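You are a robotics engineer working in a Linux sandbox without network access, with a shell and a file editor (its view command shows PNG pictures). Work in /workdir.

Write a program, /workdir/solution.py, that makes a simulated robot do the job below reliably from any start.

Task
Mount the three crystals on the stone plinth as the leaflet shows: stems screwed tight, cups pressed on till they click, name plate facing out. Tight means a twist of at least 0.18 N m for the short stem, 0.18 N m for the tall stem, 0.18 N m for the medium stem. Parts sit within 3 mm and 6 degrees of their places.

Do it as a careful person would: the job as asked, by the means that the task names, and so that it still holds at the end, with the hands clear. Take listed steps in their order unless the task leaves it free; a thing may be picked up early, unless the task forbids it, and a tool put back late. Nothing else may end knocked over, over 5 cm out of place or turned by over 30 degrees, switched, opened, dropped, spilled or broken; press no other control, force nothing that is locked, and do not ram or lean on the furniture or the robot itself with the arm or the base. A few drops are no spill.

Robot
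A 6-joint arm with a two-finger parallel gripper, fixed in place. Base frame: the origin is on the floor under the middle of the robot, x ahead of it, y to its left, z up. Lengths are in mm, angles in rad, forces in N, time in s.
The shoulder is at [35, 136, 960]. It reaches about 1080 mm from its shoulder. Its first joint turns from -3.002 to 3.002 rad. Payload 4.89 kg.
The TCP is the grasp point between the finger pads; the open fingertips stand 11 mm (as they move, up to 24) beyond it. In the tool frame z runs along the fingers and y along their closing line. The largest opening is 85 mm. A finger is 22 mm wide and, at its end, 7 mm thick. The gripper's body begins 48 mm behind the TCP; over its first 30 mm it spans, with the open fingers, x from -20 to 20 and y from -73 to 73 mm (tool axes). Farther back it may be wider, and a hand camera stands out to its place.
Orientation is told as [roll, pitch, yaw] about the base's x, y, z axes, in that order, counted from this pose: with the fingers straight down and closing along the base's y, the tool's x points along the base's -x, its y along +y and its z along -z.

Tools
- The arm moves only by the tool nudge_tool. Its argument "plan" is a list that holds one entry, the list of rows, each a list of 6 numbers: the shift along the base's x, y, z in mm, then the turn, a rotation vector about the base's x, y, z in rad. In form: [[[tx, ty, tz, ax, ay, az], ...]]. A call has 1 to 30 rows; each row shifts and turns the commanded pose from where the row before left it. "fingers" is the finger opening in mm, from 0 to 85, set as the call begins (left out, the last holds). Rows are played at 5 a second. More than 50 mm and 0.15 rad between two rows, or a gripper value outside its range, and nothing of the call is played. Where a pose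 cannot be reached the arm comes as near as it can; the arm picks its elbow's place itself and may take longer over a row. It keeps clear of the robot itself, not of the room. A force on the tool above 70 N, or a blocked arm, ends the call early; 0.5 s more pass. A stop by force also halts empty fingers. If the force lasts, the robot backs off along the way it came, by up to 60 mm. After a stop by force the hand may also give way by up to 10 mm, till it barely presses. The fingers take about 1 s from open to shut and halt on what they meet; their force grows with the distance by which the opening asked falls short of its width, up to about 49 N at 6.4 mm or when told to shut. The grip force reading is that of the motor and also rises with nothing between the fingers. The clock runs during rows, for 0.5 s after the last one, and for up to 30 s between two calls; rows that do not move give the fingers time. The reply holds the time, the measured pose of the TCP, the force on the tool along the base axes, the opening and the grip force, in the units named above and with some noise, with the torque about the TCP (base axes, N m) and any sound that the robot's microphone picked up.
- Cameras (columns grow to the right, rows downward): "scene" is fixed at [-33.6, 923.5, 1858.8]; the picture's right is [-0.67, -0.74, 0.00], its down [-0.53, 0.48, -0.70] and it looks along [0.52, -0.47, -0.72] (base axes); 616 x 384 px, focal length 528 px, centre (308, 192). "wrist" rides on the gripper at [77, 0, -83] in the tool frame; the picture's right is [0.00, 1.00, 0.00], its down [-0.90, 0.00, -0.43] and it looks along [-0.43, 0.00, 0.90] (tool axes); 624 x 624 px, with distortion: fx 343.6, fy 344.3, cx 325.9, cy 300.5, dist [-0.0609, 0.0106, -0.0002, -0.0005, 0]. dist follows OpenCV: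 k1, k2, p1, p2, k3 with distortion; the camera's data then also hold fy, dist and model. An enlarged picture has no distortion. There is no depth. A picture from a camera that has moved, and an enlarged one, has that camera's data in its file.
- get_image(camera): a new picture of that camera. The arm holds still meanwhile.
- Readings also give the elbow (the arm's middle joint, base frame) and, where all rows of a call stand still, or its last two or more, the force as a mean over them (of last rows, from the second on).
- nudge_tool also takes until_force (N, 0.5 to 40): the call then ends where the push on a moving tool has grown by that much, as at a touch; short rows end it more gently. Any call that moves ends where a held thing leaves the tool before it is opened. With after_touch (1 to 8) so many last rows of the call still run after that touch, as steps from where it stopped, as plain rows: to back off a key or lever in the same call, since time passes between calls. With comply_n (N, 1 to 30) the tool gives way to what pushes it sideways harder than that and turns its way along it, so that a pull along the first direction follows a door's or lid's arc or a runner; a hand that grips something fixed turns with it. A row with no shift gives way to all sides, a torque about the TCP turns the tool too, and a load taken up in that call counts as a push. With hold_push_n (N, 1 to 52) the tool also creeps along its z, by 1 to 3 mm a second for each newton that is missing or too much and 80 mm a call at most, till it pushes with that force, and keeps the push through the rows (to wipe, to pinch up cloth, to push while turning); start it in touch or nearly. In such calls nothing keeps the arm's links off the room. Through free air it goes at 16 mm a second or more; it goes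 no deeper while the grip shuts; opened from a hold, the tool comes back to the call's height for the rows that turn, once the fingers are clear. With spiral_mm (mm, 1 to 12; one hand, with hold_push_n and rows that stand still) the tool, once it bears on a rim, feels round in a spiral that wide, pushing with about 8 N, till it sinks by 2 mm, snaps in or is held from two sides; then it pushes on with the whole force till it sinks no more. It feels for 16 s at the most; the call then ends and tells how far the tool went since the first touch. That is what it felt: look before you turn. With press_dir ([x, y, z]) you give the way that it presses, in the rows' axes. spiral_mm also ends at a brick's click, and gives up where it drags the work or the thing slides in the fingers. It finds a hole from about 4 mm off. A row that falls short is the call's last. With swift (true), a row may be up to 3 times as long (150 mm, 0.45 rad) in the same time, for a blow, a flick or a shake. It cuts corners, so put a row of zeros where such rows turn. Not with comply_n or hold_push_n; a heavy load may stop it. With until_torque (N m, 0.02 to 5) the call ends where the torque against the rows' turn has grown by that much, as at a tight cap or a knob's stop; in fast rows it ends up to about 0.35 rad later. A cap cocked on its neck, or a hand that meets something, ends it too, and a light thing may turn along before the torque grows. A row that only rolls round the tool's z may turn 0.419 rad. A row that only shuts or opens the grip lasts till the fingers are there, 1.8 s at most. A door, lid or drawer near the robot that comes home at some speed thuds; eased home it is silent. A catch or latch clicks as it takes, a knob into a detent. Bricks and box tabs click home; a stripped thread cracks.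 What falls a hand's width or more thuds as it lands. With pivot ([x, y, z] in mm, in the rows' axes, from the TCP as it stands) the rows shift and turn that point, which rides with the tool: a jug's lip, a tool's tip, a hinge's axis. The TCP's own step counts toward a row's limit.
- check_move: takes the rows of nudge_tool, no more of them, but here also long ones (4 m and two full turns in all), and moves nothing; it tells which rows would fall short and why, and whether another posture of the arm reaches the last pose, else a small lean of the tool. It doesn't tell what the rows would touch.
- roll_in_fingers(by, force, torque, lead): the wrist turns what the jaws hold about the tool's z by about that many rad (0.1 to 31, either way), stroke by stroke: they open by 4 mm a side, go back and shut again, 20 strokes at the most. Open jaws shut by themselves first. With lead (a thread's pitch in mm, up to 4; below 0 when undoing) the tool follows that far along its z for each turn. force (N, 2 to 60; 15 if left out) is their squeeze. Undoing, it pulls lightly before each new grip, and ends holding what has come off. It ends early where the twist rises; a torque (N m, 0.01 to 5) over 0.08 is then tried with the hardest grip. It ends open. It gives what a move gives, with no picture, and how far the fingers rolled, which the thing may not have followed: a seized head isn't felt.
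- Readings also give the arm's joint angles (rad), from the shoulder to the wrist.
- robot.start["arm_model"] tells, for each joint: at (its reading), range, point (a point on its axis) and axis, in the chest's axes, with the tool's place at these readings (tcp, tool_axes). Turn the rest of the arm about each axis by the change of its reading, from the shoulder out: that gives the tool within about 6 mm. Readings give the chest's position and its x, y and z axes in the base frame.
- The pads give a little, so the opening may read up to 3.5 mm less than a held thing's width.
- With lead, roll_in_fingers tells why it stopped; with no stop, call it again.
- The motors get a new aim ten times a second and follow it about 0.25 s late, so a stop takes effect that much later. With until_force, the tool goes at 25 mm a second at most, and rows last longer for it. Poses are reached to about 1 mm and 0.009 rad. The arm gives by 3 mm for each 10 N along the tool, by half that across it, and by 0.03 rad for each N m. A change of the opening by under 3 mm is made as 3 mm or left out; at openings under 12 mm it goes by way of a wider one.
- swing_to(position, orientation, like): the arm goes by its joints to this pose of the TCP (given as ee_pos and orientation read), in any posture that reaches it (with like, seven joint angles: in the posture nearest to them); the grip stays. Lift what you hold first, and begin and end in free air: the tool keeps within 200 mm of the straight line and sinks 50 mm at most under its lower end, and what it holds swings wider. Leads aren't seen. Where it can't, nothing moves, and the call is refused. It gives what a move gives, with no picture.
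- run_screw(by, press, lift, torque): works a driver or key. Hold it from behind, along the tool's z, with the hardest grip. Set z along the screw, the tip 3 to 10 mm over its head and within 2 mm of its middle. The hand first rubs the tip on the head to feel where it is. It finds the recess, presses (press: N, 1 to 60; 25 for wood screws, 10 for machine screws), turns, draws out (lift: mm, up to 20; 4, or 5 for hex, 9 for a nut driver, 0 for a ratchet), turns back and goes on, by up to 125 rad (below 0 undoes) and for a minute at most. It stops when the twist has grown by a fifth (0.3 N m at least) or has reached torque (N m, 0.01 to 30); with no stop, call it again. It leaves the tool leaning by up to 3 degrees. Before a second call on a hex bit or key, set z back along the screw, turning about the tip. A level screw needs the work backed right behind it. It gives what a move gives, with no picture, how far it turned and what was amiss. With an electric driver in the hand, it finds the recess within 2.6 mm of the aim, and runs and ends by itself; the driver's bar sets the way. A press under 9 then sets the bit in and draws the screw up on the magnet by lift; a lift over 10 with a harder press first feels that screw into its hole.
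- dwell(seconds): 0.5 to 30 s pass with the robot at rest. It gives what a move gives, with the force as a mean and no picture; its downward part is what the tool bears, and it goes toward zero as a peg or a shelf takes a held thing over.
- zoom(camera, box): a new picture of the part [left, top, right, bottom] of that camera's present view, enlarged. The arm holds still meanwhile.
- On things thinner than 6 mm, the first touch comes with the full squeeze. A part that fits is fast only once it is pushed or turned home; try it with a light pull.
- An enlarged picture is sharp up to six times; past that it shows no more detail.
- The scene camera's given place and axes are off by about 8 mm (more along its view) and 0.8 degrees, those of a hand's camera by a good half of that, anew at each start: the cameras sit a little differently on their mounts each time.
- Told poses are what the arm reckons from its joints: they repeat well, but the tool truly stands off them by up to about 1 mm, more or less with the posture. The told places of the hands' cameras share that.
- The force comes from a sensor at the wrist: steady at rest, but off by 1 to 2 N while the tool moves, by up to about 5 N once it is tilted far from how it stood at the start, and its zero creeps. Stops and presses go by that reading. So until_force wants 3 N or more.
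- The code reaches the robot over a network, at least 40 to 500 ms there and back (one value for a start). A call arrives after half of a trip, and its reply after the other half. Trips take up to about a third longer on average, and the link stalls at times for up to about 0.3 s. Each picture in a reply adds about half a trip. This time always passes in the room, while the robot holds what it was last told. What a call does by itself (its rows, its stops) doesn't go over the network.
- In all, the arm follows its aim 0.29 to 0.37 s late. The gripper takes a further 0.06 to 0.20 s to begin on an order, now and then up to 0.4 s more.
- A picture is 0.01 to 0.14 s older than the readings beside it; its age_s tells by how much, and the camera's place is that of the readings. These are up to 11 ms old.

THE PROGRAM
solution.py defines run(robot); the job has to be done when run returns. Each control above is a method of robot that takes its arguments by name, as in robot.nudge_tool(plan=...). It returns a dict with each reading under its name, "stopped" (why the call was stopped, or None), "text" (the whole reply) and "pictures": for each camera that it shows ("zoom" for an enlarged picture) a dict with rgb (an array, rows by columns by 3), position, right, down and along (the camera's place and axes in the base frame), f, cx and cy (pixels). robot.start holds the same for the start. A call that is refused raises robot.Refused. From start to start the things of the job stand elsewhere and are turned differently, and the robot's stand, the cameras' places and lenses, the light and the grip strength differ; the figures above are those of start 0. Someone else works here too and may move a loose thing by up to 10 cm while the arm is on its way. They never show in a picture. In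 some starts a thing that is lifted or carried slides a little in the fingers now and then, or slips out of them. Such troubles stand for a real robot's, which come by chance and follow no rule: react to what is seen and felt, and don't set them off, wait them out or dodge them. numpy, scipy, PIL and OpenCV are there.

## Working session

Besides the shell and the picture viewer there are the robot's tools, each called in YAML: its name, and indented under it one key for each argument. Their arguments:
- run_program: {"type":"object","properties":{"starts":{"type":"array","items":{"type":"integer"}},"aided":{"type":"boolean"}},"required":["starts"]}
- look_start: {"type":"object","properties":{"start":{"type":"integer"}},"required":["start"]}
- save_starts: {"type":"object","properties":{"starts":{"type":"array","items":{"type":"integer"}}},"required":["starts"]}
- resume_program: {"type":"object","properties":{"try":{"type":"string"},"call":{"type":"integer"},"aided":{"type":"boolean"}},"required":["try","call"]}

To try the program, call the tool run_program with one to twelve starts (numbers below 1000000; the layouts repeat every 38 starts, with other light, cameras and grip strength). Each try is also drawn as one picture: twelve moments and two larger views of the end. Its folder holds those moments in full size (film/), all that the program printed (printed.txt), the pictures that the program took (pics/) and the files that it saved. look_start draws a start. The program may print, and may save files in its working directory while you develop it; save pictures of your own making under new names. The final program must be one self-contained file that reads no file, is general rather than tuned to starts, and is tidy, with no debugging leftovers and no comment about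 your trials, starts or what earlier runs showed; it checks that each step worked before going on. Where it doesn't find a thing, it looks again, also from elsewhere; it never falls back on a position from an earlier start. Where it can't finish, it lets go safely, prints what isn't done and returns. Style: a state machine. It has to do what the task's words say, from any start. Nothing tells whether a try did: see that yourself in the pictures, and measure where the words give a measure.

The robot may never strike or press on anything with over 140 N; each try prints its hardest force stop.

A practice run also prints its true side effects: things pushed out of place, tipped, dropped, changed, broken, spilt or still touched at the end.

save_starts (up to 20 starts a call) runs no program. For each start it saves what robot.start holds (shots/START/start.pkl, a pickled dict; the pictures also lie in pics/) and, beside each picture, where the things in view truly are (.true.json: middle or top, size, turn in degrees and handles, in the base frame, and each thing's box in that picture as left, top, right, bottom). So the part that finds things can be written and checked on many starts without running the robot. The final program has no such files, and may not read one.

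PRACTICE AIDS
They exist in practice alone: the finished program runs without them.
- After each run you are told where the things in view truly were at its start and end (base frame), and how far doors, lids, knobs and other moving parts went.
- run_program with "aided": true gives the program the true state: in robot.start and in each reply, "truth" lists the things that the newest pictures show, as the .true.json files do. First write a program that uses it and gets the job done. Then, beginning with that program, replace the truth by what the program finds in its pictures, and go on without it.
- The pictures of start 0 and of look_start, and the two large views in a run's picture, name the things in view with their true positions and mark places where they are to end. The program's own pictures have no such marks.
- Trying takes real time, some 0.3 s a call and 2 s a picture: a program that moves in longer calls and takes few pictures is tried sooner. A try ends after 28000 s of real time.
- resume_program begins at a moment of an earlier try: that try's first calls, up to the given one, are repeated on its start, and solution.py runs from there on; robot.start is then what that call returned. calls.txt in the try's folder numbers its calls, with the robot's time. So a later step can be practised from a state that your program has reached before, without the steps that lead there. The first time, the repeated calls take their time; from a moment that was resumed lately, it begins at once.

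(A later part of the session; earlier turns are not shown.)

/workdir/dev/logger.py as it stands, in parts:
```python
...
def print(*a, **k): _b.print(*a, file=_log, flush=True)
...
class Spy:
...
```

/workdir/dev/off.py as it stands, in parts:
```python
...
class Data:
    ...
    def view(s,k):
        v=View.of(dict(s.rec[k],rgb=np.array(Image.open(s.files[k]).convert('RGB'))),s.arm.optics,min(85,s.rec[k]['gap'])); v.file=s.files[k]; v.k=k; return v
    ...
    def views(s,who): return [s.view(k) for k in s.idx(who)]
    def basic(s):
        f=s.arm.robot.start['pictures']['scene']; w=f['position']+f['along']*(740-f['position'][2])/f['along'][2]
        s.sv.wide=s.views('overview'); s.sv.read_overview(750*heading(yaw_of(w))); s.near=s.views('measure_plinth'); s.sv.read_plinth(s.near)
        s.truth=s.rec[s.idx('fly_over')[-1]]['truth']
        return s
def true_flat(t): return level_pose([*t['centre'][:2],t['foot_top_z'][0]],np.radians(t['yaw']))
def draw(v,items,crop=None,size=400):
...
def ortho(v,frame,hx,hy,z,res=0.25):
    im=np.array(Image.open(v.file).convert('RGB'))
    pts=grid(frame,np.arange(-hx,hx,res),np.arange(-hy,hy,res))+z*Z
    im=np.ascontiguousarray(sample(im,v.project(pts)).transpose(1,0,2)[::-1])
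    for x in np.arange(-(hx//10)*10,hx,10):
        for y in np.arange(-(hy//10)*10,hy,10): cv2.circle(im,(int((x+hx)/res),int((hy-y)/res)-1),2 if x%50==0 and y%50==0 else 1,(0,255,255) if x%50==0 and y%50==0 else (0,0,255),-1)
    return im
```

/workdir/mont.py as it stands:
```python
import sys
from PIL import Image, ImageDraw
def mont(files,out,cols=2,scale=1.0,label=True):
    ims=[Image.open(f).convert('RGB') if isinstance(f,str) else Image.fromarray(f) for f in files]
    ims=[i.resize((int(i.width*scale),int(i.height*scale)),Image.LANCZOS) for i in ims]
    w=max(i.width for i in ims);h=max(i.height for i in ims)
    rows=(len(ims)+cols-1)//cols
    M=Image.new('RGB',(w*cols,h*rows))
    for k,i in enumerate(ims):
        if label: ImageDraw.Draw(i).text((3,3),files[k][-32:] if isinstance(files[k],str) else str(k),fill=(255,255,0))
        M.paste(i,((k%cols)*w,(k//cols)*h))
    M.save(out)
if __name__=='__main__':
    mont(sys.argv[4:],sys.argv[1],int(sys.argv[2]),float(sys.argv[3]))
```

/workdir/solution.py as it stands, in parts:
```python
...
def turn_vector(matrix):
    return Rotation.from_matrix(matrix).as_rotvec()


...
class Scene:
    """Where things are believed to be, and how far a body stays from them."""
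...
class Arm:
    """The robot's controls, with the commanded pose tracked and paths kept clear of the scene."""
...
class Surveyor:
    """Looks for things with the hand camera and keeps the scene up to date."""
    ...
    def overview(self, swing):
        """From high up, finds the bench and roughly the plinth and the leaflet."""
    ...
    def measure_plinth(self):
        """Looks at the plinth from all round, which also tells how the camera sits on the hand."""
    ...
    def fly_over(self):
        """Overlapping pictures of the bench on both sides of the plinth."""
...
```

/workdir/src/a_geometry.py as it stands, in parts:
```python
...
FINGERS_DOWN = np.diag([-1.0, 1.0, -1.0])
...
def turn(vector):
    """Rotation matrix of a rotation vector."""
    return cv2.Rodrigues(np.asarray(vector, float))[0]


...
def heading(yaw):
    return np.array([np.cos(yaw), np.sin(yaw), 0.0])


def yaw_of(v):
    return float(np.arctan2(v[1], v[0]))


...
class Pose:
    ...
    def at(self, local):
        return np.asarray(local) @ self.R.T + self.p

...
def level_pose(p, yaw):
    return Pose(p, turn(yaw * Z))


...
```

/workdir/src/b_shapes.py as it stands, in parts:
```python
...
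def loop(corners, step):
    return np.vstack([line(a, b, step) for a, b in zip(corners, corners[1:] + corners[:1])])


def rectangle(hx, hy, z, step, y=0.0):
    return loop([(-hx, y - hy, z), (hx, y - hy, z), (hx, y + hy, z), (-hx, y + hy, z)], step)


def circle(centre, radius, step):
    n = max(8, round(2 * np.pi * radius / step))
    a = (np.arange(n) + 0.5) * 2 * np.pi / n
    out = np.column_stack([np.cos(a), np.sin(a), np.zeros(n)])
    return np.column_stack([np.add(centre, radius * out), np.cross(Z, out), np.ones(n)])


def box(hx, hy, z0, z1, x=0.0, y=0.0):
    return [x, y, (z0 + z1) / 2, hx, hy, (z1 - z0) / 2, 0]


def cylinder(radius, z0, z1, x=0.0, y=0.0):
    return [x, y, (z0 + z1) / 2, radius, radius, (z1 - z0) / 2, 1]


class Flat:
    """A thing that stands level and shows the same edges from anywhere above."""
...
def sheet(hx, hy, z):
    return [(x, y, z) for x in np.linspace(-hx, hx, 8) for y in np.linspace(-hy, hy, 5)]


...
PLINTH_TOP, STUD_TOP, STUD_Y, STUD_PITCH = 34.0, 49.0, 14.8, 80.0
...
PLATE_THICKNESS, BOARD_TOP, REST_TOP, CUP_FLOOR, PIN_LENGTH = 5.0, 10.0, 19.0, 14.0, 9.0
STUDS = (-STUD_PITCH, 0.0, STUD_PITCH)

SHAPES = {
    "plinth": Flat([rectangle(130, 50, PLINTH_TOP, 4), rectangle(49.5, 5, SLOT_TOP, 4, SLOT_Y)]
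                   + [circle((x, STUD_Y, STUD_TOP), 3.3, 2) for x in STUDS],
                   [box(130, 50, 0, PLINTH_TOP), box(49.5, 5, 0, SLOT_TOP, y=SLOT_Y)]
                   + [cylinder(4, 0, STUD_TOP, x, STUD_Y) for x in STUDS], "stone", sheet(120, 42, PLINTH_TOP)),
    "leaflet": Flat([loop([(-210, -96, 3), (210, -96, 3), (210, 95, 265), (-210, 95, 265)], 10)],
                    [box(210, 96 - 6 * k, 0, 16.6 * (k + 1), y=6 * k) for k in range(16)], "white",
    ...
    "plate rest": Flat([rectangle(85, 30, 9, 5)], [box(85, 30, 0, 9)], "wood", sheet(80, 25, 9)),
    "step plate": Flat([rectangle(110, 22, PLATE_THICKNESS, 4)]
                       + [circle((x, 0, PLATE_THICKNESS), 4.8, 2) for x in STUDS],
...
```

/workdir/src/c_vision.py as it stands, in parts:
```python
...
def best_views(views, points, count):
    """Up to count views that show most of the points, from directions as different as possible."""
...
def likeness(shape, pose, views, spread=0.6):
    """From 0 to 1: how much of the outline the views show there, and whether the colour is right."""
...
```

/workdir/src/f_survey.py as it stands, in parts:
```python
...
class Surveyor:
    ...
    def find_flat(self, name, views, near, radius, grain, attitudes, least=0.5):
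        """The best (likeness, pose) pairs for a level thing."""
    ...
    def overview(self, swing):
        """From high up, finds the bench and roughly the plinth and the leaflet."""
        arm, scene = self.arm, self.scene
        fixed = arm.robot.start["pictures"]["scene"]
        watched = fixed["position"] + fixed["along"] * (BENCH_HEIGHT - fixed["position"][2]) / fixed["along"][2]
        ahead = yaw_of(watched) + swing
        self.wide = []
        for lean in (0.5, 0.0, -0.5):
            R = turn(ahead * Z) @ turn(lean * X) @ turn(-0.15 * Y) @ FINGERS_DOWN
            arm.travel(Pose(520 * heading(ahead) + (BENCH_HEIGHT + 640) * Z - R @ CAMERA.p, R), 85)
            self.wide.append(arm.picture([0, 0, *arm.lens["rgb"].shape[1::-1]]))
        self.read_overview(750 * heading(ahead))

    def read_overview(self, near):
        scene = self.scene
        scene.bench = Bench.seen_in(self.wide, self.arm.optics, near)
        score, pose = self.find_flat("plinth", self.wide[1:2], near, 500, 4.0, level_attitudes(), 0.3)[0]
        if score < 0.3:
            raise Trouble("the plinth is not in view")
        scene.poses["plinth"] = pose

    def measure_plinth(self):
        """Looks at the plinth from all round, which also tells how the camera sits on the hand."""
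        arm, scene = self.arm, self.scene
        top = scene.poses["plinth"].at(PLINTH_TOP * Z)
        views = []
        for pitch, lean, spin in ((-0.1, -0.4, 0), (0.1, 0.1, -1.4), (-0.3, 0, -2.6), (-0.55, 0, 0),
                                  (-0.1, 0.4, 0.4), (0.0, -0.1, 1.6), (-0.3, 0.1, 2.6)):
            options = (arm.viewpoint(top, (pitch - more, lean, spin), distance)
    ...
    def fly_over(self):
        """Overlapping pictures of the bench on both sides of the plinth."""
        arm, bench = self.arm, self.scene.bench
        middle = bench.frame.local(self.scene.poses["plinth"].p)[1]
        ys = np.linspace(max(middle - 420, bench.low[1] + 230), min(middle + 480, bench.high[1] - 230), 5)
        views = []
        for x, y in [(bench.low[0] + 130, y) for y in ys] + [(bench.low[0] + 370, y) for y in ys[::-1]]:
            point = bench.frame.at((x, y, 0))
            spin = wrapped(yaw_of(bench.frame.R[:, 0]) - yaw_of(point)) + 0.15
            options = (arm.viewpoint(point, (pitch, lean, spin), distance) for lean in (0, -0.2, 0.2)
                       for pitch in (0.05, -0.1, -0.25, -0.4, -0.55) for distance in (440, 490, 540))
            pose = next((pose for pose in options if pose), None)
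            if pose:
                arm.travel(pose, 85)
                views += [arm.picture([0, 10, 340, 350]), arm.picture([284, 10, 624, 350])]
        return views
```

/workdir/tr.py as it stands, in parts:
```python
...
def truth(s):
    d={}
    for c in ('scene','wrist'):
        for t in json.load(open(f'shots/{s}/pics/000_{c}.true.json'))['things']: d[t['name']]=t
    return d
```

View /workdir/pics/m.png

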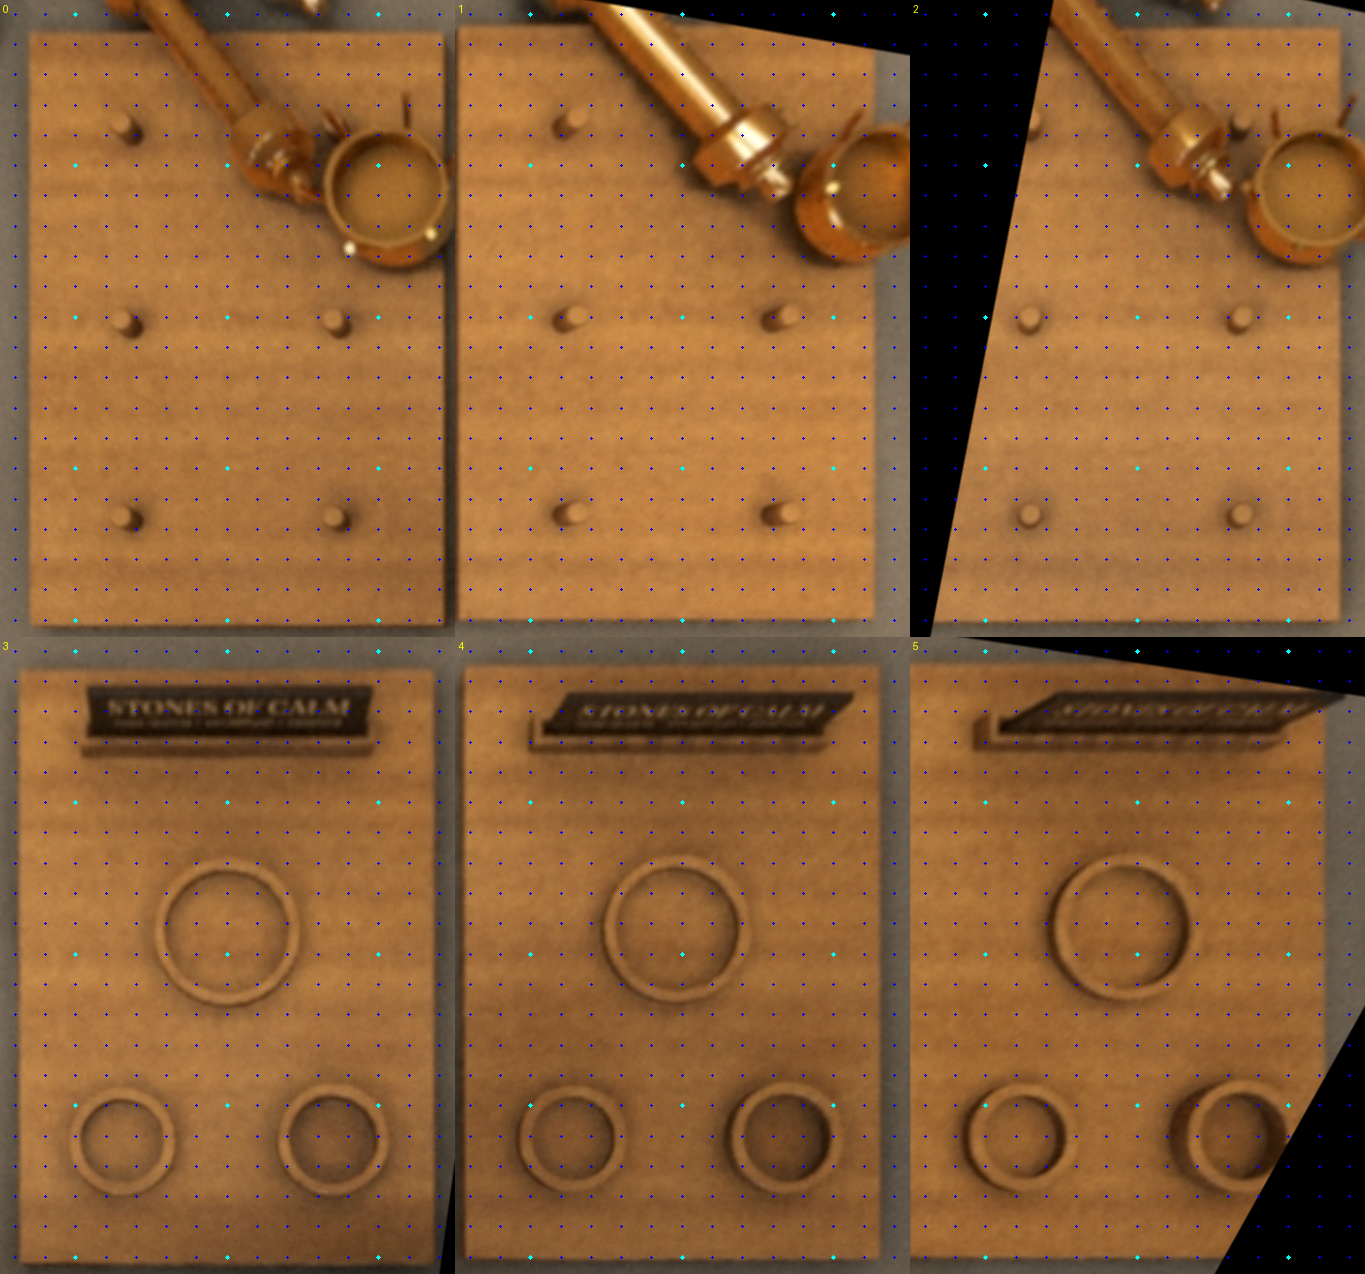

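```bash
cd /workdir && cat > dev/o1.py <<'EOF'
exec(open('dev/off.py').read())
D=Data('runs/012_start13').basic(); V=D.views('fly_over')+D.near; ims=[]
n='plate rest'
p=true_flat(D.truth[n]); p.p[2]=D.scene.bench.level; vs=best_views(V,p.at(SHAPES[n].patch),6)
mont([ortho(v,p,115,45,19,0.4) for v in vs[:4]],'pics/m.png',2)
L=true_flat(D.truth['crystal stand leaflet'])
mont([draw(v,[('leaflet',L)]) for v in D.sv.wide],'pics/m2.png',3,0.8)
EOF
python dev/o1.py
```

```text
(no output)
```

View /workdir/pics/m.png

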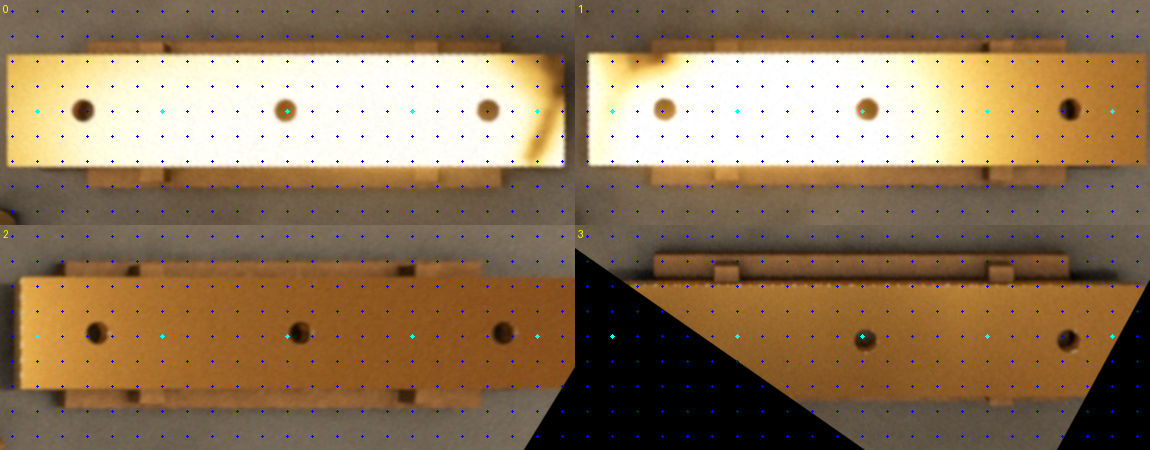

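View /workdir/pics/m2.png

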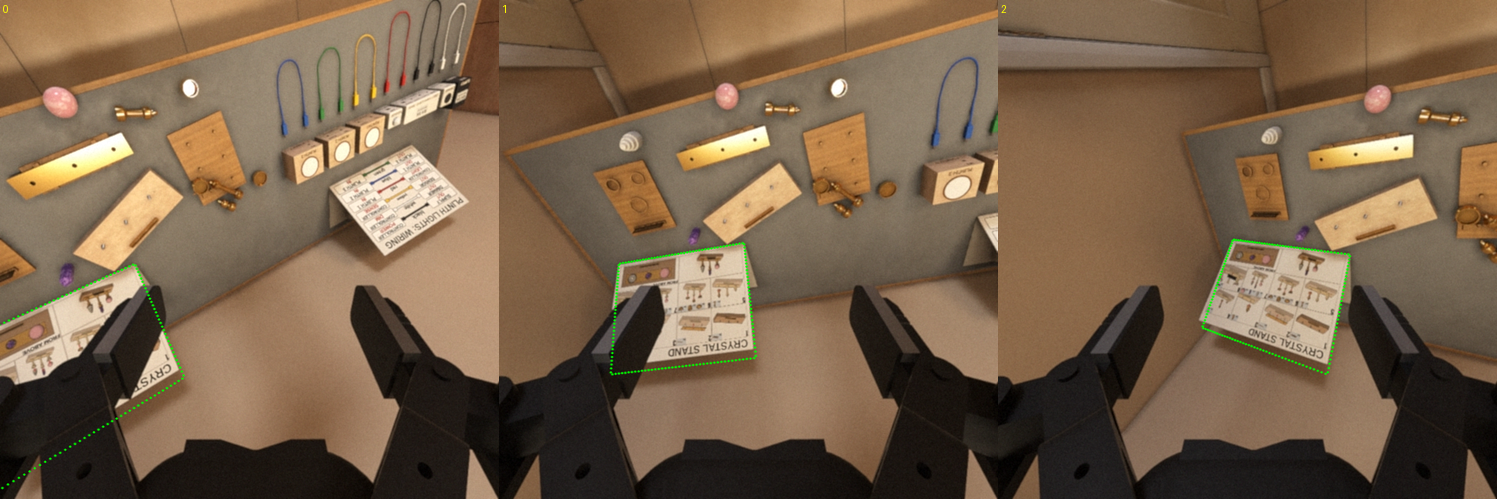

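```bash
cd /workdir && python - <<'EOF'
import re
p='src/b_shapes.py'; s=open(p).read()
a=s.index('    "leaflet": Flat('); b=s.index('    "step plate": Flat(')
s=s[:a]+'''    "leaflet": LEAFLET,
    "other leaflet": LEAFLET,
    "peg board": Flat([rectangle(70, 100, BOARD_TOP, 5)] + [circle((x, y, 19), 4, 3) for x, y in PEGS],
                      [box(70, 100, 0, BOARD_TOP)] + [cylinder(4.5, 0, 19, x, y) for x, y in PEGS],
                      "wood", sheet(62, 92, BOARD_TOP)),
    "crystal board": Flat([rectangle(70, 100, BOARD_TOP, 5), rectangle(45, 1.5, 40, 5, HOLDER_Y)]
                          + [circle((x, y, 18), r - 3, 5) for x, y, r in RINGS],
                          [box(70, 100, 0, BOARD_TOP), box(50, 5.5, 0, 18, y=HOLDER_Y)]
                          + [cylinder(r, 0, 18, x, y) for x, y, r in RINGS], "wood", sheet(62, 62, BOARD_TOP)),
    "plate rest": Flat([rectangle(85, 30, 9, 5)], [box(85, 30, 0, 10)] + [box(5, 30, 0, REST_TOP, x) for x in (-55, 55)],
                       "wood", sheet(80, 25, 9)),
'''+s[b:]
s=s.replace('''STUDS = (-STUD_PITCH, 0.0, STUD_PITCH)
''','''STUDS = (-STUD_PITCH, 0.0, STUD_PITCH)
HOLDER_Y = 75.0
PEGS = list(itertools.product((-35, 35), (-65, 0, 65)))
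RINGS = [(0, 9, 24), (-35, -60, 18), (35, -60, 18)]
LEAFLET = Flat([loop([(-210, -96, 3), (210, -96, 3), (210, 54, 265), (-210, 54, 265)], 10)],
               [box(210, 96 - 4.7 * k, 0, 16.6 * (k + 1), y=4.7 * k) for k in range(16)], "white",
               [(x, 75 * t - 21, 134 + 131 * t) for x, t, _ in sheet(195, 0.9, 0)])
''')
open(p,'w').write(s)

p='src/f_survey.py'; s=open(p).read()
s=s.replace("turn(-0.15 * Y) @ FINGERS_DOWN","turn(-0.25 * Y) @ FINGERS_DOWN")
s=s.replace('''        scene.poses["plinth"] = pose

''','''        scene.poses["plinth"] = pose
        facing = [level_pose((0, 0, 0), yaw_of(-scene.bench.frame.R[:, 1]) + a) for a in np.arange(-0.6, 0.6, 0.04)]
        for name, radius in (("leaflet", 550), ("other leaflet", 1200)):
            for score, pose in self.find_flat(name, self.wide, near, radius, 6.0, facing, 0.1):
                if score > 0.25 and (name == "leaflet" or np.linalg.norm(pose.p - near) > 550):
                    scene.poses[name] = pose
                    break

''',1)
a=s.index('        ys = np.linspace(max(middle'); b=s.index('            point = bench.frame.at((x, y, 0))')
s=s[:a]+'''        ys = np.linspace(max(middle - 350, bench.low[1] + 200), min(middle + 370, bench.high[1] - 200), 5)
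        views = []
        for x, y in [(bench.low[0] + 180, y) for y in ys] + [(bench.low[0] + 360, y) for y in ys[::-1]]:
'''+s[b:]
open(p,'w').write(s)
EOF
cat > dev/o1.py <<'EOF'
exec(open('dev/off.py').read())
ims=[]
for d in ('runs/012_start13','runs/011_start12'):
    t=time.time(); D=Data(d); s=D
    f=s.arm.robot.start['pictures']['scene']; w=f['position']+f['along']*(740-f['position'][2])/f['along'][2]
    s.sv.wide=[s.view(k) for k in range(3)]; s.sv.read_overview(750*heading(yaw_of(w))); print(time.time()-t,{n:(p.p,likeness(SHAPES[n],p,s.sv.wide,2)) for n,p in D.scene.poses.items()})
    ims+=[draw(v,D.scene.poses.items()) for v in D.sv.wide]
mont(ims,'pics/m2.png',3,0.7)
EOF
python dev/o1.py
```

```text
0.9862663745880127 {'plinth': (array([ 414.38, -719.93,  740.  ]), 0.7221098145506247), 'leaflet': (array([  379.06, -1063.63,   740.  ]), 0.6886650131287007), 'other leaflet': (array([1203.98, -336.34,  740.  ]), 0.8250097048484952)}Traceback (most recent call last):
  File "/workdir/dev/o1.py", line 4, in <module>
    t=time.time(); D=Data(d); s=D
                     ~~~~^^^
  File "<string>", line 16, in __init__
FileNotFoundError: [Errno 2] No such file or directory: 'runs/011_start12/pics.pkl'
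```

View /workdir/pics/m2.png

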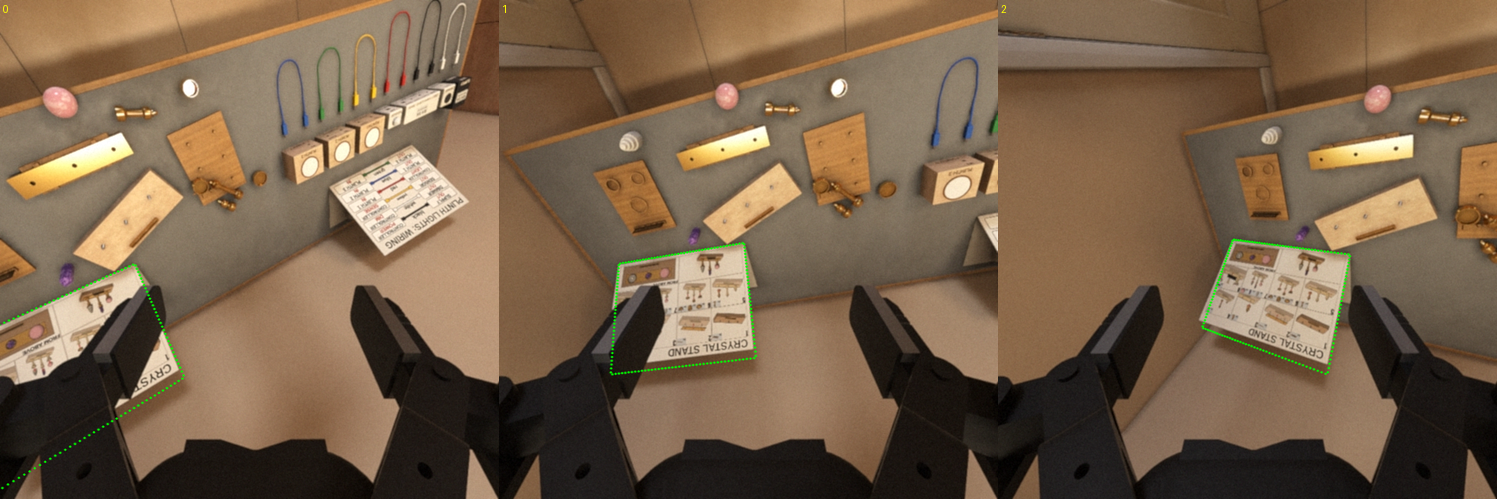

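```bash
cd /workdir && cat > dev/c2.py <<'EOF'
def run(robot):
    robot=Spy(robot); scene=Scene(); arm=Arm(robot,scene); s=Surveyor(arm,scene)
    try: s.overview(0.0)
    except Trouble as e: _b.print('TROUBLE',e)
    t=TRUTH['stone plinth']; true=level_pose([*t['centre'][:2],740],np.radians(t['yaw']))
    if 'plinth' in scene.poses: _b.print('plinth',np.round(scene.poses['plinth'].p-true.p),round(turn_vector(scene.poses['plinth'].R@true.R.T)[2],2),list(scene.poses))
    scene.poses['plinth']=true
    try: s.measure_plinth()
    except Trouble as e: _b.print('TROUBLE',e)
    s.fly_over()
EOF
cat src/[a-f]_*.py dev/logger.py dev/c2.py > solution.py
```

```text
(no output)
```

run_program:
  starts: [0,8,10,11,12,14,19,20,21,30,36,37]
  aided: true

```text
start 0: the program ran to its end; ended at 59 s after 50 calls; force stops 0; side effects: none; picture: runs/013_start0/film.png
truly, at the start (base frame, mm): stone plinth middle [781.0, 266.0, 764.0], turned -83.0 degrees; step plate middle [639.0, 263.0, 761.0], turned -68.0 degrees; name plate middle [812.0, 29.0, 765.0], turned -89.0 degrees; rose quartz ball middle [650.0, -35.0, 774.0], turned 91.0 degrees; amethyst point middle [842.0, -109.0, 778.0], turned 43.0 degrees; selenite tower middle [881.0, -93.0, 759.0], turned 24.0 degrees; short stem middle [577.0, 424.0, 753.0], turned -108.0 degrees; claw cup middle [599.0, 521.0, 757.0], turned 3.0 degrees; tall stem middle [827.0, 667.0, 753.0], turned 146.0 degrees; deep cup middle [744.0, 437.0, 756.0], turned 179.0 degrees; medium stem middle [698.0, 657.0, 753.0], turned -166.0 degrees; wide cup middle [833.0, 535.0, 760.0], turned -66.0 degrees; plate rest middle [639.0, 263.0, 749.0], turned -68.0 degrees; crystal board middle [737.0, 28.0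, 749.0], turned -89.0 degrees
truly, at the end (base frame, mm): stone plinth middle [781.0, 266.0, 764.0], turned -83.0 degrees; step plate middle [639.0, 263.0, 761.0], turned -68.0 degrees; name plate middle [812.0, 29.0, 765.0], turned -89.0 degrees; rose quartz ball middle [650.0, -35.0, 774.0], turned 91.0 degrees; amethyst point middle [842.0, -109.0, 778.0], turned 43.0 degrees; selenite tower middle [881.0, -93.0, 759.0], turned 24.0 degrees; short stem middle [577.0, 424.0, 753.0], turned -108.0 degrees; claw cup middle [599.0, 521.0, 757.0], turned 3.0 degrees; tall stem middle [827.0, 667.0, 753.0], turned 146.0 degrees; deep cup middle [744.0, 437.0, 756.0], turned 179.0 degrees; medium stem middle [698.0, 657.0, 753.0], turned -166.0 degrees; wide cup middle [833.0, 535.0, 760.0], turned -66.0 degrees; crystal stand leaflet middle [1003.0, 139.0, 873.0], turned -84.0 degrees; crystal board middle [737.0, 28.0, 749.0], turned -89.0 degrees
plinth [-2.  4.  0.] -0.0 ['plinth', 'leaflet', 'other leaflet']

start 8: the program ran to its end; ended at 64 s after 50 calls; force stops 0; side effects: none; picture: runs/013_start8/film.png
truly, at the start (base frame, mm): stone plinth middle [772.0, 79.0, 764.0], turned -95.0 degrees; step plate middle [630.0, 45.0, 761.0], turned -97.0 degrees; name plate middle [785.0, -207.0, 765.0], turned -92.0 degrees; rose quartz ball middle [619.0, -209.0, 774.0], turned -167.0 degrees; amethyst point middle [722.0, -324.0, 751.0], turned -41.0 degrees; selenite tower middle [893.0, -206.0, 774.0], turned 86.0 degrees; short stem middle [553.0, 204.0, 753.0], turned -142.0 degrees; claw cup middle [603.0, 346.0, 757.0], turned 106.0 degrees; tall stem middle [589.0, 240.0, 754.0], turned 37.0 degrees; deep cup middle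 [755.0, 464.0, 756.0], turned -177.0 degrees; medium stem middle [691.0, 483.0, 753.0], turned -159.0 degrees; wide cup middle [888.0, 37.0, 750.0], turned -155.0 degrees; plate rest middle [630.0, 45.0, 749.0], turned -97.0 degrees; crystal board middle [710.0, -204.0, 749.0], turned -92.0 degrees; peg board middle [740.0, 335.0, 749.0], turned -90.0 degrees
truly, at the end (base frame, mm): stone plinth middle [772.0, 79.0, 764.0], turned -95.0 degrees; step plate middle [630.0, 45.0, 761.0], turned -97.0 degrees; name plate middle [785.0, -207.0, 765.0], turned -92.0 degrees; rose quartz ball middle [619.0, -209.0, 774.0], turned -167.0 degrees; amethyst point middle [722.0, -324.0, 751.0], turned -41.0 degrees; selenite tower middle [893.0, -206.0, 774.0], turned 86.0 degrees; short stem middle [553.0, 204.0, 753.0], turned -142.0 degrees; claw cup middle [603.0, 346.0, 757.0], turned 106.0 degrees; tall stem middle [589.0, 240.0, 754.0], turned 37.0 degrees; deep cup middle [755.0, 464.0, 756.0], turned -177.0 degrees; medium stem middle [691.0, 483.0, 753.0], turned -159.0 degrees; wide cup middle [888.0, 37.0, 750.0], turned -155.0 degrees; crystal board middle [710.0, -204.0, 749.0], turned -92.0 degrees; crystal stand leaflet middle [1110.0, -23.0, 873.0], turned -88.0 degrees
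plinth [3. 7. 0.] 0.01 ['plinth', 'leaflet', 'other leaflet']

start 10: the program ran to its end; ended at 60 s after 50 calls; force stops 0; side effects: none; picture: runs/013_start10/film.png
truly, at the start (base frame, mm): stone plinth middle [904.0, 251.0, 764.0], turned 95.0 degrees; step plate middle [667.0, 258.0, 761.0], turned -80.0 degrees; name plate middle [814.0, -28.0, 765.0], turned -103.0 degrees; rose quartz ball middle [776.0, 131.0, 764.0], turned 129.0 degrees; amethyst point middle [761.0, 233.0, 778.0], turned 152.0 degrees; selenite tower middle [917.0, 66.0, 774.0], turned -173.0 degrees; short stem middle [594.0, 315.0, 753.0], turned -103.0 degrees; claw cup middle [724.0, 490.0, 767.0], turned -166.0 degrees; tall stem middle [778.0, 414.0, 757.0], turned -34.0 degrees; deep cup middle [641.0, 489.0, 756.0], turned 174.0 degrees; medium stem middle [706.0, 422.0, 753.0], turned -51.0 degrees; wide cup middle [730.0, 563.0, 760.0], turned 162.0 degrees; crystal board middle [741.0, -11.0, 749.0], turned -103.0 degrees
truly, at the end (base frame, mm): stone plinth middle [904.0, 251.0, 764.0], turned 95.0 degrees; step plate middle [667.0, 258.0, 761.0], turned -80.0 degrees; name plate middle [814.0, -28.0, 765.0], turned -103.0 degrees; rose quartz ball middle [776.0, 131.0, 764.0], turned 129.0 degrees; amethyst point middle [761.0, 233.0, 778.0], turned 152.0 degrees; selenite tower middle [917.0, 66.0, 774.0], turned -173.0 degrees; short stem middle [594.0, 315.0, 753.0], turned -103.0 degrees; claw cup middle [724.0, 490.0, 767.0], turned -166.0 degrees; tall stem middle [778.0, 414.0, 757.0], turned -34.0 degrees; deep cup middle [641.0, 489.0, 756.0], turned 174.0 degrees; medium stem middle [706.0, 422.0, 753.0], turned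 -51.0 degrees; wide cup middle [730.0, 563.0, 760.0], turned 162.0 degrees; crystal board middle [741.0, -11.0, 749.0], turned -103.0 degrees; crystal stand leaflet middle [1117.0, 164.0, 873.0], turned -100.0 degrees
plinth [-2.  4.  0.] -0.0 ['plinth', 'leaflet', 'other leaflet']

start 11: the program ran to its end; ended at 59 s after 50 calls; force stops 0; side effects: none; picture: runs/013_start11/film.png
truly, at the start (base frame, mm): stone plinth middle [754.0, 220.0, 764.0], turned -96.0 degrees; step plate middle [570.0, 250.0, 761.0], turned -82.0 degrees; name plate middle [801.0, -17.0, 765.0], turned -95.0 degrees; rose quartz ball middle [536.0, -51.0, 764.0], turned 135.0 degrees; amethyst point middle [644.0, 113.0, 778.0], turned -85.0 degrees; selenite tower middle [713.0, -152.0, 774.0], turned 31.0 degrees; short stem middle [847.0, 558.0, 753.0], turned 159.0 degrees; claw cup middle [708.0, 603.0, 757.0], turned 153.0 degrees; tall stem middle [653.0, 338.0, 753.0], turned 81.0 degrees; deep cup middle [601.0, 530.0, 766.0], turned -87.0 degrees; medium stem middle [608.0, 609.0, 753.0], turned 156.0 degrees; wide cup middle [796.0, 409.0, 755.0], turned 70.0 degrees; crystal board middle [727.0, -10.0, 749.0], turned -95.0 degrees; plate rest middle [570.0, 250.0, 749.0], turned -82.0 degrees; crystal stand leaflet middle [1054.0, 128.0, 873.0], turned -86.0 degrees
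truly, at the end (base frame, mm): stone plinth middle [754.0, 220.0, 764.0], turned -96.0 degrees; step plate middle [570.0, 250.0, 761.0], turned -82.0 degrees; name plate middle [801.0, -17.0, 765.0], turned -95.0 degrees; rose quartz ball middle [536.0, -51.0, 764.0], turned 135.0 degrees; amethyst point middle [644.0, 113.0, 778.0], turned -85.0 degrees; selenite tower middle [713.0, -152.0, 774.0], turned 31.0 degrees; short stem middle [847.0, 558.0, 753.0], turned 159.0 degrees; claw cup middle [708.0, 603.0, 757.0], turned 153.0 degrees; tall stem middle [653.0, 338.0, 753.0], turned 81.0 degrees; deep cup middle [601.0, 530.0, 766.0], turned -87.0 degrees; medium stem middle [608.0, 609.0, 753.0], turned 156.0 degrees; wide cup middle [796.0, 409.0, 755.0], turned 70.0 degrees; crystal board middle [727.0, -10.0, 749.0], turned -95.0 degrees; crystal stand leaflet middle [1054.0, 128.0, 873.0], turned -86.0 degrees
plinth [ 0. -3.  0.] -0.0 ['plinth', 'leaflet', 'other leaflet']

start 12: the program ran to its end; ended at 71 s after 50 calls; force stops 0; side effects: none; picture: runs/013_start12/film.png
truly, at the start (base frame, mm): stone plinth middle [669.0, 168.0, 764.0], turned -94.0 degrees; step plate middle [556.0, 166.0, 761.0], turned -87.0 degrees; name plate middle [715.0, -75.0, 765.0], turned -90.0 degrees; rose quartz ball middle [649.0, -197.0, 764.0], turned -66.0 degrees; amethyst point middle [488.0, 114.0, 778.0], turned 95.0 degrees; selenite tower middle [671.0, 16.0, 778.0], turned -82.0 degrees; short stem middle [802.0, 414.0, 753.0], turned 106.0 degrees; claw cup middle [787.0, 87.0, 757.0], turned 157.0 degrees; tall stem middle [558.0, 299.0, 754.0], turned 115.0 degrees; deep cup middle [507.0, 562.0, 756.0], turned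 -102.0 degrees; medium stem middle [480.0, 440.0, 753.0], turned 137.0 degrees; wide cup middle [691.0, 354.0, 750.0], turned 38.0 degrees
truly, at the end (base frame, mm): stone plinth middle [669.0, 168.0, 764.0], turned -94.0 degrees; step plate middle [556.0, 166.0, 761.0], turned -87.0 degrees; name plate middle [715.0, -75.0, 765.0], turned -90.0 degrees; rose quartz ball middle [649.0, -197.0, 764.0], turned -66.0 degrees; amethyst point middle [488.0, 114.0, 778.0], turned 95.0 degrees; selenite tower middle [671.0, 16.0, 778.0], turned -82.0 degrees; short stem middle [802.0, 414.0, 753.0], turned 106.0 degrees; claw cup middle [787.0, 87.0, 757.0], turned 157.0 degrees; tall stem middle [558.0, 299.0, 754.0], turned 115.0 degrees; deep cup middle [507.0, 562.0, 756.0], turned -102.0 degrees; medium stem middle [480.0, 440.0, 753.0], turned 137.0 degrees; wide cup middle [691.0, 354.0, 750.0], turned 38.0 degrees; crystal stand leaflet middle [994.0, 33.0, 873.0], turned -99.0 degrees; crystal board middle [640.0, -75.0, 749.0], turned -90.0 degrees
plinth [-2.  4.  0.] -0.0 ['plinth', 'leaflet', 'other leaflet']

start 14: the program ran to its end; ended at 65 s after 50 calls; force stops 0; side effects: none; picture: runs/013_start14/film.png
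truly, at the start (base frame, mm): stone plinth middle [920.0, 262.0, 764.0], turned -84.0 degrees; step plate middle [654.0, 182.0, 761.0], turned -76.0 degrees; name plate middle [956.0, 6.0, 765.0], turned -93.0 degrees; rose quartz ball middle [868.0, -113.0, 764.0], turned 41.0 degrees; amethyst point middle [791.0, -158.0, 778.0], turned -6.0 degrees; selenite tower middle [729.0, -74.0, 774.0], turned 114.0 degrees; short stem middle [622.0, 477.0, 753.0], turned 104.0 degrees; claw cup middle [766.0, 326.0, 757.0], turned -60.0 degrees; tall stem middle [608.0, 372.0, 750.0], turned 111.0 degrees; deep cup middle [691.0, 440.0, 766.0], turned 71.0 degrees; medium stem middle [645.0, 541.0, 753.0], turned -18.0 degrees; wide cup middle [731.0, 639.0, 750.0], turned -42.0 degrees; plate rest middle [654.0, 182.0, 749.0], turned -76.0 degrees
truly, at the end (base frame, mm): stone plinth middle [920.0, 262.0, 764.0], turned -84.0 degrees; step plate middle [654.0, 182.0, 761.0], turned -76.0 degrees; name plate middle [956.0, 6.0, 765.0], turned -93.0 degrees; rose quartz ball middle [868.0, -113.0, 764.0], turned 41.0 degrees; amethyst point middle [791.0, -158.0, 778.0], turned -6.0 degrees; selenite tower middle [729.0, -74.0, 774.0], turned 114.0 degrees; short stem middle [622.0, 477.0, 753.0], turned 104.0 degrees; claw cup middle [766.0, 326.0, 757.0], turned -60.0 degrees; tall stem middle [608.0, 372.0, 750.0], turned 111.0 degrees; deep cup middle [691.0, 440.0, 766.0], turned 71.0 degrees; medium stem middle [645.0, 541.0, 753.0], turned -18.0 degrees; wide cup middle [731.0, 639.0, 750.0], turned -42.0 degrees; crystal board middle [881.0, 10.0, 749.0], turned -93.0 degrees; crystal stand leaflet middle [1133.0, 163.0, 873.0], turned -93.0 degrees
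plinth [-8. -1.  0.] 0.01 ['plinth', 'leaflet', 'other leaflet']

start 19: the program ran to its end; ended at 71 s after 50 calls; force stops 0; side effects: none; picture: runs/013_start19/film.png
truly, at the start (base frame, mm): stone plinth middle [725.0, 153.0, 764.0], turned -114.0 degrees; step plate middle [556.0, 220.0, 761.0], turned -91.0 degrees; name plate middle [715.0, -75.0, 765.0], turned -90.0 degrees; rose quartz ball middle [511.0, 46.0, 764.0], turned 18.0 degrees; amethyst point middle [775.0, -148.0, 778.0], turned 99.0 degrees; selenite tower middle [479.0, -62.0, 774.0], turned -71.0 degrees; short stem middle [529.0, 449.0, 756.0], turned 175.0 degrees; claw cup middle [831.0, 362.0, 757.0], turned -87.0 degrees; tall stem middle [689.0, 491.0, 759.0], turned 5.0 degrees; deep cup middle [491.0, 354.0, 756.0], turned 8.0 degrees; medium stem middle [553.0, 540.0, 753.0], turned 70.0 degrees; wide cup middle [480.0, 284.0, 750.0], turned 157.0 degrees; plate rest middle [556.0, 220.0, 749.0], turned -91.0 degrees; crystal board middle [640.0, -75.0, 749.0], turned -90.0 degrees
truly, at the end (base frame, mm): stone plinth middle [725.0, 153.0, 764.0], turned -114.0 degrees; step plate middle [556.0, 220.0, 761.0], turned -91.0 degrees; name plate middle [715.0, -75.0, 765.0], turned -90.0 degrees; rose quartz ball middle [511.0, 46.0, 764.0], turned 18.0 degrees; amethyst point middle [775.0, -148.0, 778.0], turned 99.0 degrees; selenite tower middle [479.0, -62.0, 774.0], turned -71.0 degrees; short stem middle [529.0, 449.0, 756.0], turned 175.0 degrees; claw cup middle [831.0, 362.0, 757.0], turned -87.0 degrees; tall stem middle [689.0, 491.0, 759.0], turned 5.0 degrees; deep cup middle [491.0, 354.0, 756.0], turned 8.0 degrees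; medium stem middle [553.0, 540.0, 753.0], turned 70.0 degrees; wide cup middle [480.0, 284.0, 750.0], turned 157.0 degrees; crystal stand leaflet middle [983.0, 19.0, 873.0], turned -85.0 degrees; crystal board middle [640.0, -75.0, 749.0], turned -90.0 degrees
plinth [4. 1. 0.] -0.0 ['plinth', 'leaflet', 'other leaflet']

start 20: the program ran to its end; ended at 61 s after 50 calls; force stops 0; side effects: none; picture: runs/013_start20/film.png
truly, at the start (base frame, mm): stone plinth middle [760.0, 197.0, 764.0], turned -70.0 degrees; step plate middle [573.0, 271.0, 761.0], turned -98.0 degrees; name plate middle [765.0, -25.0, 765.0], turned -90.0 degrees; rose quartz ball middle [579.0, -161.0, 764.0], turned -93.0 degrees; amethyst point middle [511.0, 38.0, 778.0], turned 180.0 degrees; selenite tower middle [865.0, -130.0, 774.0], turned -20.0 degrees; short stem middle [549.0, 525.0, 753.0], turned 168.0 degrees; claw cup middle [581.0, 645.0, 757.0], turned -136.0 degrees; tall stem middle [781.0, 606.0, 753.0], turned -39.0 degrees; deep cup middle [715.0, 433.0, 766.0], turned -74.0 degrees; medium stem middle [702.0, 370.0, 753.0], turned -113.0 degrees; wide cup middle [803.0, 474.0, 753.0], turned 39.0 degrees; plate rest middle [573.0, 271.0, 749.0], turned -98.0 degrees; crystal board middle [690.0, -25.0, 749.0], turned -90.0 degrees; peg board middle [690.0, 485.0, 749.0], turned -90.0 degrees
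truly, at the end (base frame, mm): stone plinth middle [760.0, 197.0, 764.0], turned -70.0 degrees; step plate middle [573.0, 271.0, 761.0], turned -98.0 degrees; name plate middle [765.0, -25.0, 765.0], turned -90.0 degrees; rose quartz ball middle [579.0, -161.0, 764.0], turned -93.0 degrees; amethyst point middle [511.0, 38.0, 778.0], turned 180.0 degrees; selenite tower middle [865.0, -130.0, 774.0], turned -20.0 degrees; short stem middle [549.0, 525.0, 753.0], turned 168.0 degrees; claw cup middle [581.0, 645.0, 757.0], turned -136.0 degrees; tall stem middle [781.0, 606.0, 753.0], turned -39.0 degrees; deep cup middle [715.0, 433.0, 766.0], turned -74.0 degrees; medium stem middle [702.0, 370.0, 753.0], turned -113.0 degrees; wide cup middle [803.0, 474.0, 753.0], turned 39.0 degrees; crystal board middle [690.0, -25.0, 749.0], turned -90.0 degrees; crystal stand leaflet middle [1026.0, 151.0, 873.0], turned -80.0 degrees
plinth [ 2. -6.  0.] -0.01 ['plinth', 'leaflet', 'other leaflet']

start 21: the program ran to its end; ended at 65 s after 50 calls; force stops 0; side effects: none; picture: runs/013_start21/film.png
truly, at the start (base frame, mm): stone plinth middle [712.0, -362.0, 764.0], turned -130.0 degrees; step plate middle [627.0, -230.0, 761.0], turned -143.0 degrees; name plate middle [617.0, -596.0, 765.0], turned -109.0 degrees; rose quartz ball middle [424.0, -448.0, 764.0], turned -29.0 degrees; amethyst point middle [796.0, -459.0, 778.0], turned -140.0 degrees; selenite tower middle [752.0, -544.0, 774.0], turned 120.0 degrees; short stem middle [913.0, -284.0, 753.0], turned 19.0 degrees; claw cup middle [1044.0, -290.0, 757.0], turned 164.0 degrees; tall stem middle [880.0, -386.0, 753.0], turned 51.0 degrees; deep cup middle [1065.0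, -78.0, 756.0], turned 174.0 degrees; medium stem middle [930.0, -157.0, 760.0], turned -23.0 degrees; wide cup middle [843.0, -49.0, 760.0], turned 106.0 degrees; plate rest middle [627.0, -230.0, 749.0], turned -143.0 degrees
truly, at the end (base frame, mm): stone plinth middle [712.0, -362.0, 764.0], turned -130.0 degrees; step plate middle [627.0, -230.0, 761.0], turned -143.0 degrees; name plate middle [617.0, -596.0, 765.0], turned -109.0 degrees; rose quartz ball middle [424.0, -448.0, 764.0], turned -29.0 degrees; amethyst point middle [796.0, -459.0, 778.0], turned -140.0 degrees; selenite tower middle [752.0, -544.0, 774.0], turned 120.0 degrees; short stem middle [913.0, -284.0, 753.0], turned 19.0 degrees; claw cup middle [1044.0, -290.0, 757.0], turned 164.0 degrees; tall stem middle [880.0, -386.0, 753.0], turned 51.0 degrees; deep cup middle [1065.0, -78.0, 756.0], turned 174.0 degrees; medium stem middle [930.0, -157.0, 760.0], turned -23.0 degrees; wide cup middle [843.0, -49.0, 760.0], turned 106.0 degrees; crystal board middle [546.0, -572.0, 749.0], turned -109.0 degrees; crystal stand leaflet middle [804.0, -717.0, 873.0], turned -129.0 degrees
plinth [-3. -9.  0.] 0.01 ['plinth', 'leaflet', 'other leaflet']

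start 30: the program ran to its end; ended at 63 s after 50 calls; force stops 0; side effects: none; picture: runs/013_start30/film.png
truly, at the start (base frame, mm): stone plinth middle [875.0, 31.0, 764.0], turned -76.0 degrees; step plate middle [689.0, -5.0, 761.0], turned -98.0 degrees; name plate middle [939.0, -238.0, 765.0], turned -92.0 degrees; rose quartz ball middle [649.0, -310.0, 764.0], turned 77.0 degrees; amethyst point middle [598.0, 32.0, 778.0], turned 92.0 degrees; selenite tower middle [701.0, -239.0, 758.0], turned -99.0 degrees; short stem middle [635.0, 152.0, 753.0], turned 88.0 degrees; claw cup middle [799.0, 423.0, 757.0], turned 52.0 degrees; tall stem middle [731.0, 187.0, 758.0], turned -61.0 degrees; deep cup middle [627.0, 259.0, 756.0], turned -59.0 degrees; medium stem middle [647.0, 336.0, 753.0], turned -102.0 degrees; wide cup middle [825.0, 279.0, 760.0], turned -123.0 degrees
truly, at the end (base frame, mm): stone plinth middle [875.0, 31.0, 764.0], turned -76.0 degrees; step plate middle [689.0, -5.0, 761.0], turned -98.0 degrees; name plate middle [939.0, -238.0, 765.0], turned -92.0 degrees; rose quartz ball middle [649.0, -310.0, 764.0], turned 77.0 degrees; amethyst point middle [598.0, 32.0, 778.0], turned 92.0 degrees; selenite tower middle [701.0, -239.0, 758.0], turned -99.0 degrees; short stem middle [635.0, 152.0, 753.0], turned 88.0 degrees; claw cup middle [799.0, 423.0, 757.0], turned 52.0 degrees; tall stem middle [731.0, 187.0, 758.0], turned -61.0 degrees; deep cup middle [627.0, 259.0, 756.0], turned -59.0 degrees; medium stem middle [647.0, 336.0, 753.0], turned -102.0 degrees; wide cup middle [825.0, 279.0, 760.0], turned -123.0 degrees; crystal board middle [864.0, -236.0, 749.0], turned -92.0 degrees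; crystal stand leaflet middle [1145.0, -67.0, 873.0], turned -82.0 degrees
plinth [-2. -0.  0.] -0.0 ['plinth', 'leaflet', 'other leaflet']

start 36: the program ran to its end; ended at 69 s after 50 calls; force stops 0; side effects: none; picture: runs/013_start36/film.png
truly, at the start (base frame, mm): stone plinth middle [896.0, 271.0, 764.0], turned 90.0 degrees; step plate middle [661.0, 276.0, 761.0], turned -83.0 degrees; name plate middle [865.0, 25.0, 765.0], turned -90.0 degrees; rose quartz ball middle [809.0, -114.0, 764.0], turned -137.0 degrees; amethyst point middle [717.0, -93.0, 778.0], turned -22.0 degrees; selenite tower middle [792.0, 200.0, 774.0], turned 89.0 degrees; short stem middle [873.0, 512.0, 760.0], turned -17.0 degrees; claw cup middle [738.0, 436.0, 757.0], turned -71.0 degrees; tall stem middle [801.0, 346.0, 753.0], turned -96.0 degrees; deep cup middle [715.0, 558.0, 766.0], turned -32.0 degrees; medium stem middle [717.0, 279.0, 753.0], turned -106.0 degrees; wide cup middle [952.0, 455.0, 750.0], turned 1.0 degrees; plate rest middle [661.0, 276.0, 749.0], turned -83.0 degrees
truly, at the end (base frame, mm): stone plinth middle [896.0, 271.0, 764.0], turned 90.0 degrees; step plate middle [661.0, 276.0, 761.0], turned -83.0 degrees; name plate middle [865.0, 25.0, 765.0], turned -90.0 degrees; rose quartz ball middle [809.0, -114.0, 764.0], turned -137.0 degrees; amethyst point middle [717.0, -93.0, 778.0], turned -22.0 degrees; selenite tower middle [792.0, 200.0, 774.0], turned 89.0 degrees; short stem middle [873.0, 512.0, 760.0], turned -17.0 degrees; claw cup middle [738.0, 436.0, 757.0], turned -71.0 degrees; tall stem middle [801.0, 346.0, 753.0], turned -96.0 degrees; deep cup middle [715.0, 558.0, 766.0], turned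 -32.0 degrees; medium stem middle [717.0, 279.0, 753.0], turned -106.0 degrees; wide cup middle [952.0, 455.0, 750.0], turned 1.0 degrees; crystal board middle [790.0, 25.0, 749.0], turned -90.0 degrees; crystal stand leaflet middle [1118.0, 142.0, 873.0], turned -100.0 degrees
plinth [-1. -8.  0.] -0.0 ['plinth', 'leaflet', 'other leaflet']

start 37: the program ran to its end; ended at 58 s after 50 calls; force stops 0; side effects: none; picture: runs/013_start37/film.png
truly, at the start (base frame, mm): stone plinth middle [777.0, 266.0, 764.0], turned -80.0 degrees; step plate middle [630.0, 281.0, 761.0], turned -104.0 degrees; name plate middle [839.0, 43.0, 765.0], turned -89.0 degrees; rose quartz ball middle [583.0, 121.0, 764.0], turned -79.0 degrees; amethyst point middle [872.0, -95.0, 778.0], turned 128.0 degrees; selenite tower middle [791.0, 88.0, 784.0], turned 10.0 degrees; short stem middle [771.0, 516.0, 763.0], turned 155.0 degrees; claw cup middle [638.0, 678.0, 757.0], turned 27.0 degrees; tall stem middle [729.0, 590.0, 759.0], turned 132.0 degrees; deep cup middle [584.0, 503.0, 756.0], turned 56.0 degrees; medium stem middle [910.0, 418.0, 753.0], turned 30.0 degrees; wide cup middle [991.0, 483.0, 750.0], turned 30.0 degrees; plate rest middle [630.0, 281.0, 749.0], turned -104.0 degrees; crystal board middle [764.0, 41.0, 749.0], turned -89.0 degrees
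truly, at the end (base frame, mm): stone plinth middle [777.0, 266.0, 764.0], turned -80.0 degrees; step plate middle [630.0, 281.0, 761.0], turned -104.0 degrees; name plate middle [839.0, 43.0, 765.0], turned -89.0 degrees; rose quartz ball middle [583.0, 121.0, 764.0], turned -79.0 degrees; amethyst point middle [872.0, -95.0, 778.0], turned 128.0 degrees; selenite tower middle [791.0, 88.0, 784.0], turned 10.0 degrees; short stem middle [771.0, 516.0, 763.0], turned 155.0 degrees; claw cup middle [638.0, 678.0, 757.0], turned 27.0 degrees; tall stem middle [729.0, 590.0, 759.0], turned 132.0 degrees; deep cup middle [584.0, 503.0, 756.0], turned 56.0 degrees; medium stem middle [910.0, 418.0, 753.0], turned 30.0 degrees; wide cup middle [991.0, 483.0, 750.0], turned 30.0 degrees; crystal board middle [764.0, 41.0, 749.0], turned -89.0 degrees; crystal stand leaflet middle [1070.0, 143.0, 873.0], turned -91.0 degrees
plinth [10. -3.  0.] 0.0 ['plinth', 'leaflet', 'other leaflet']
```

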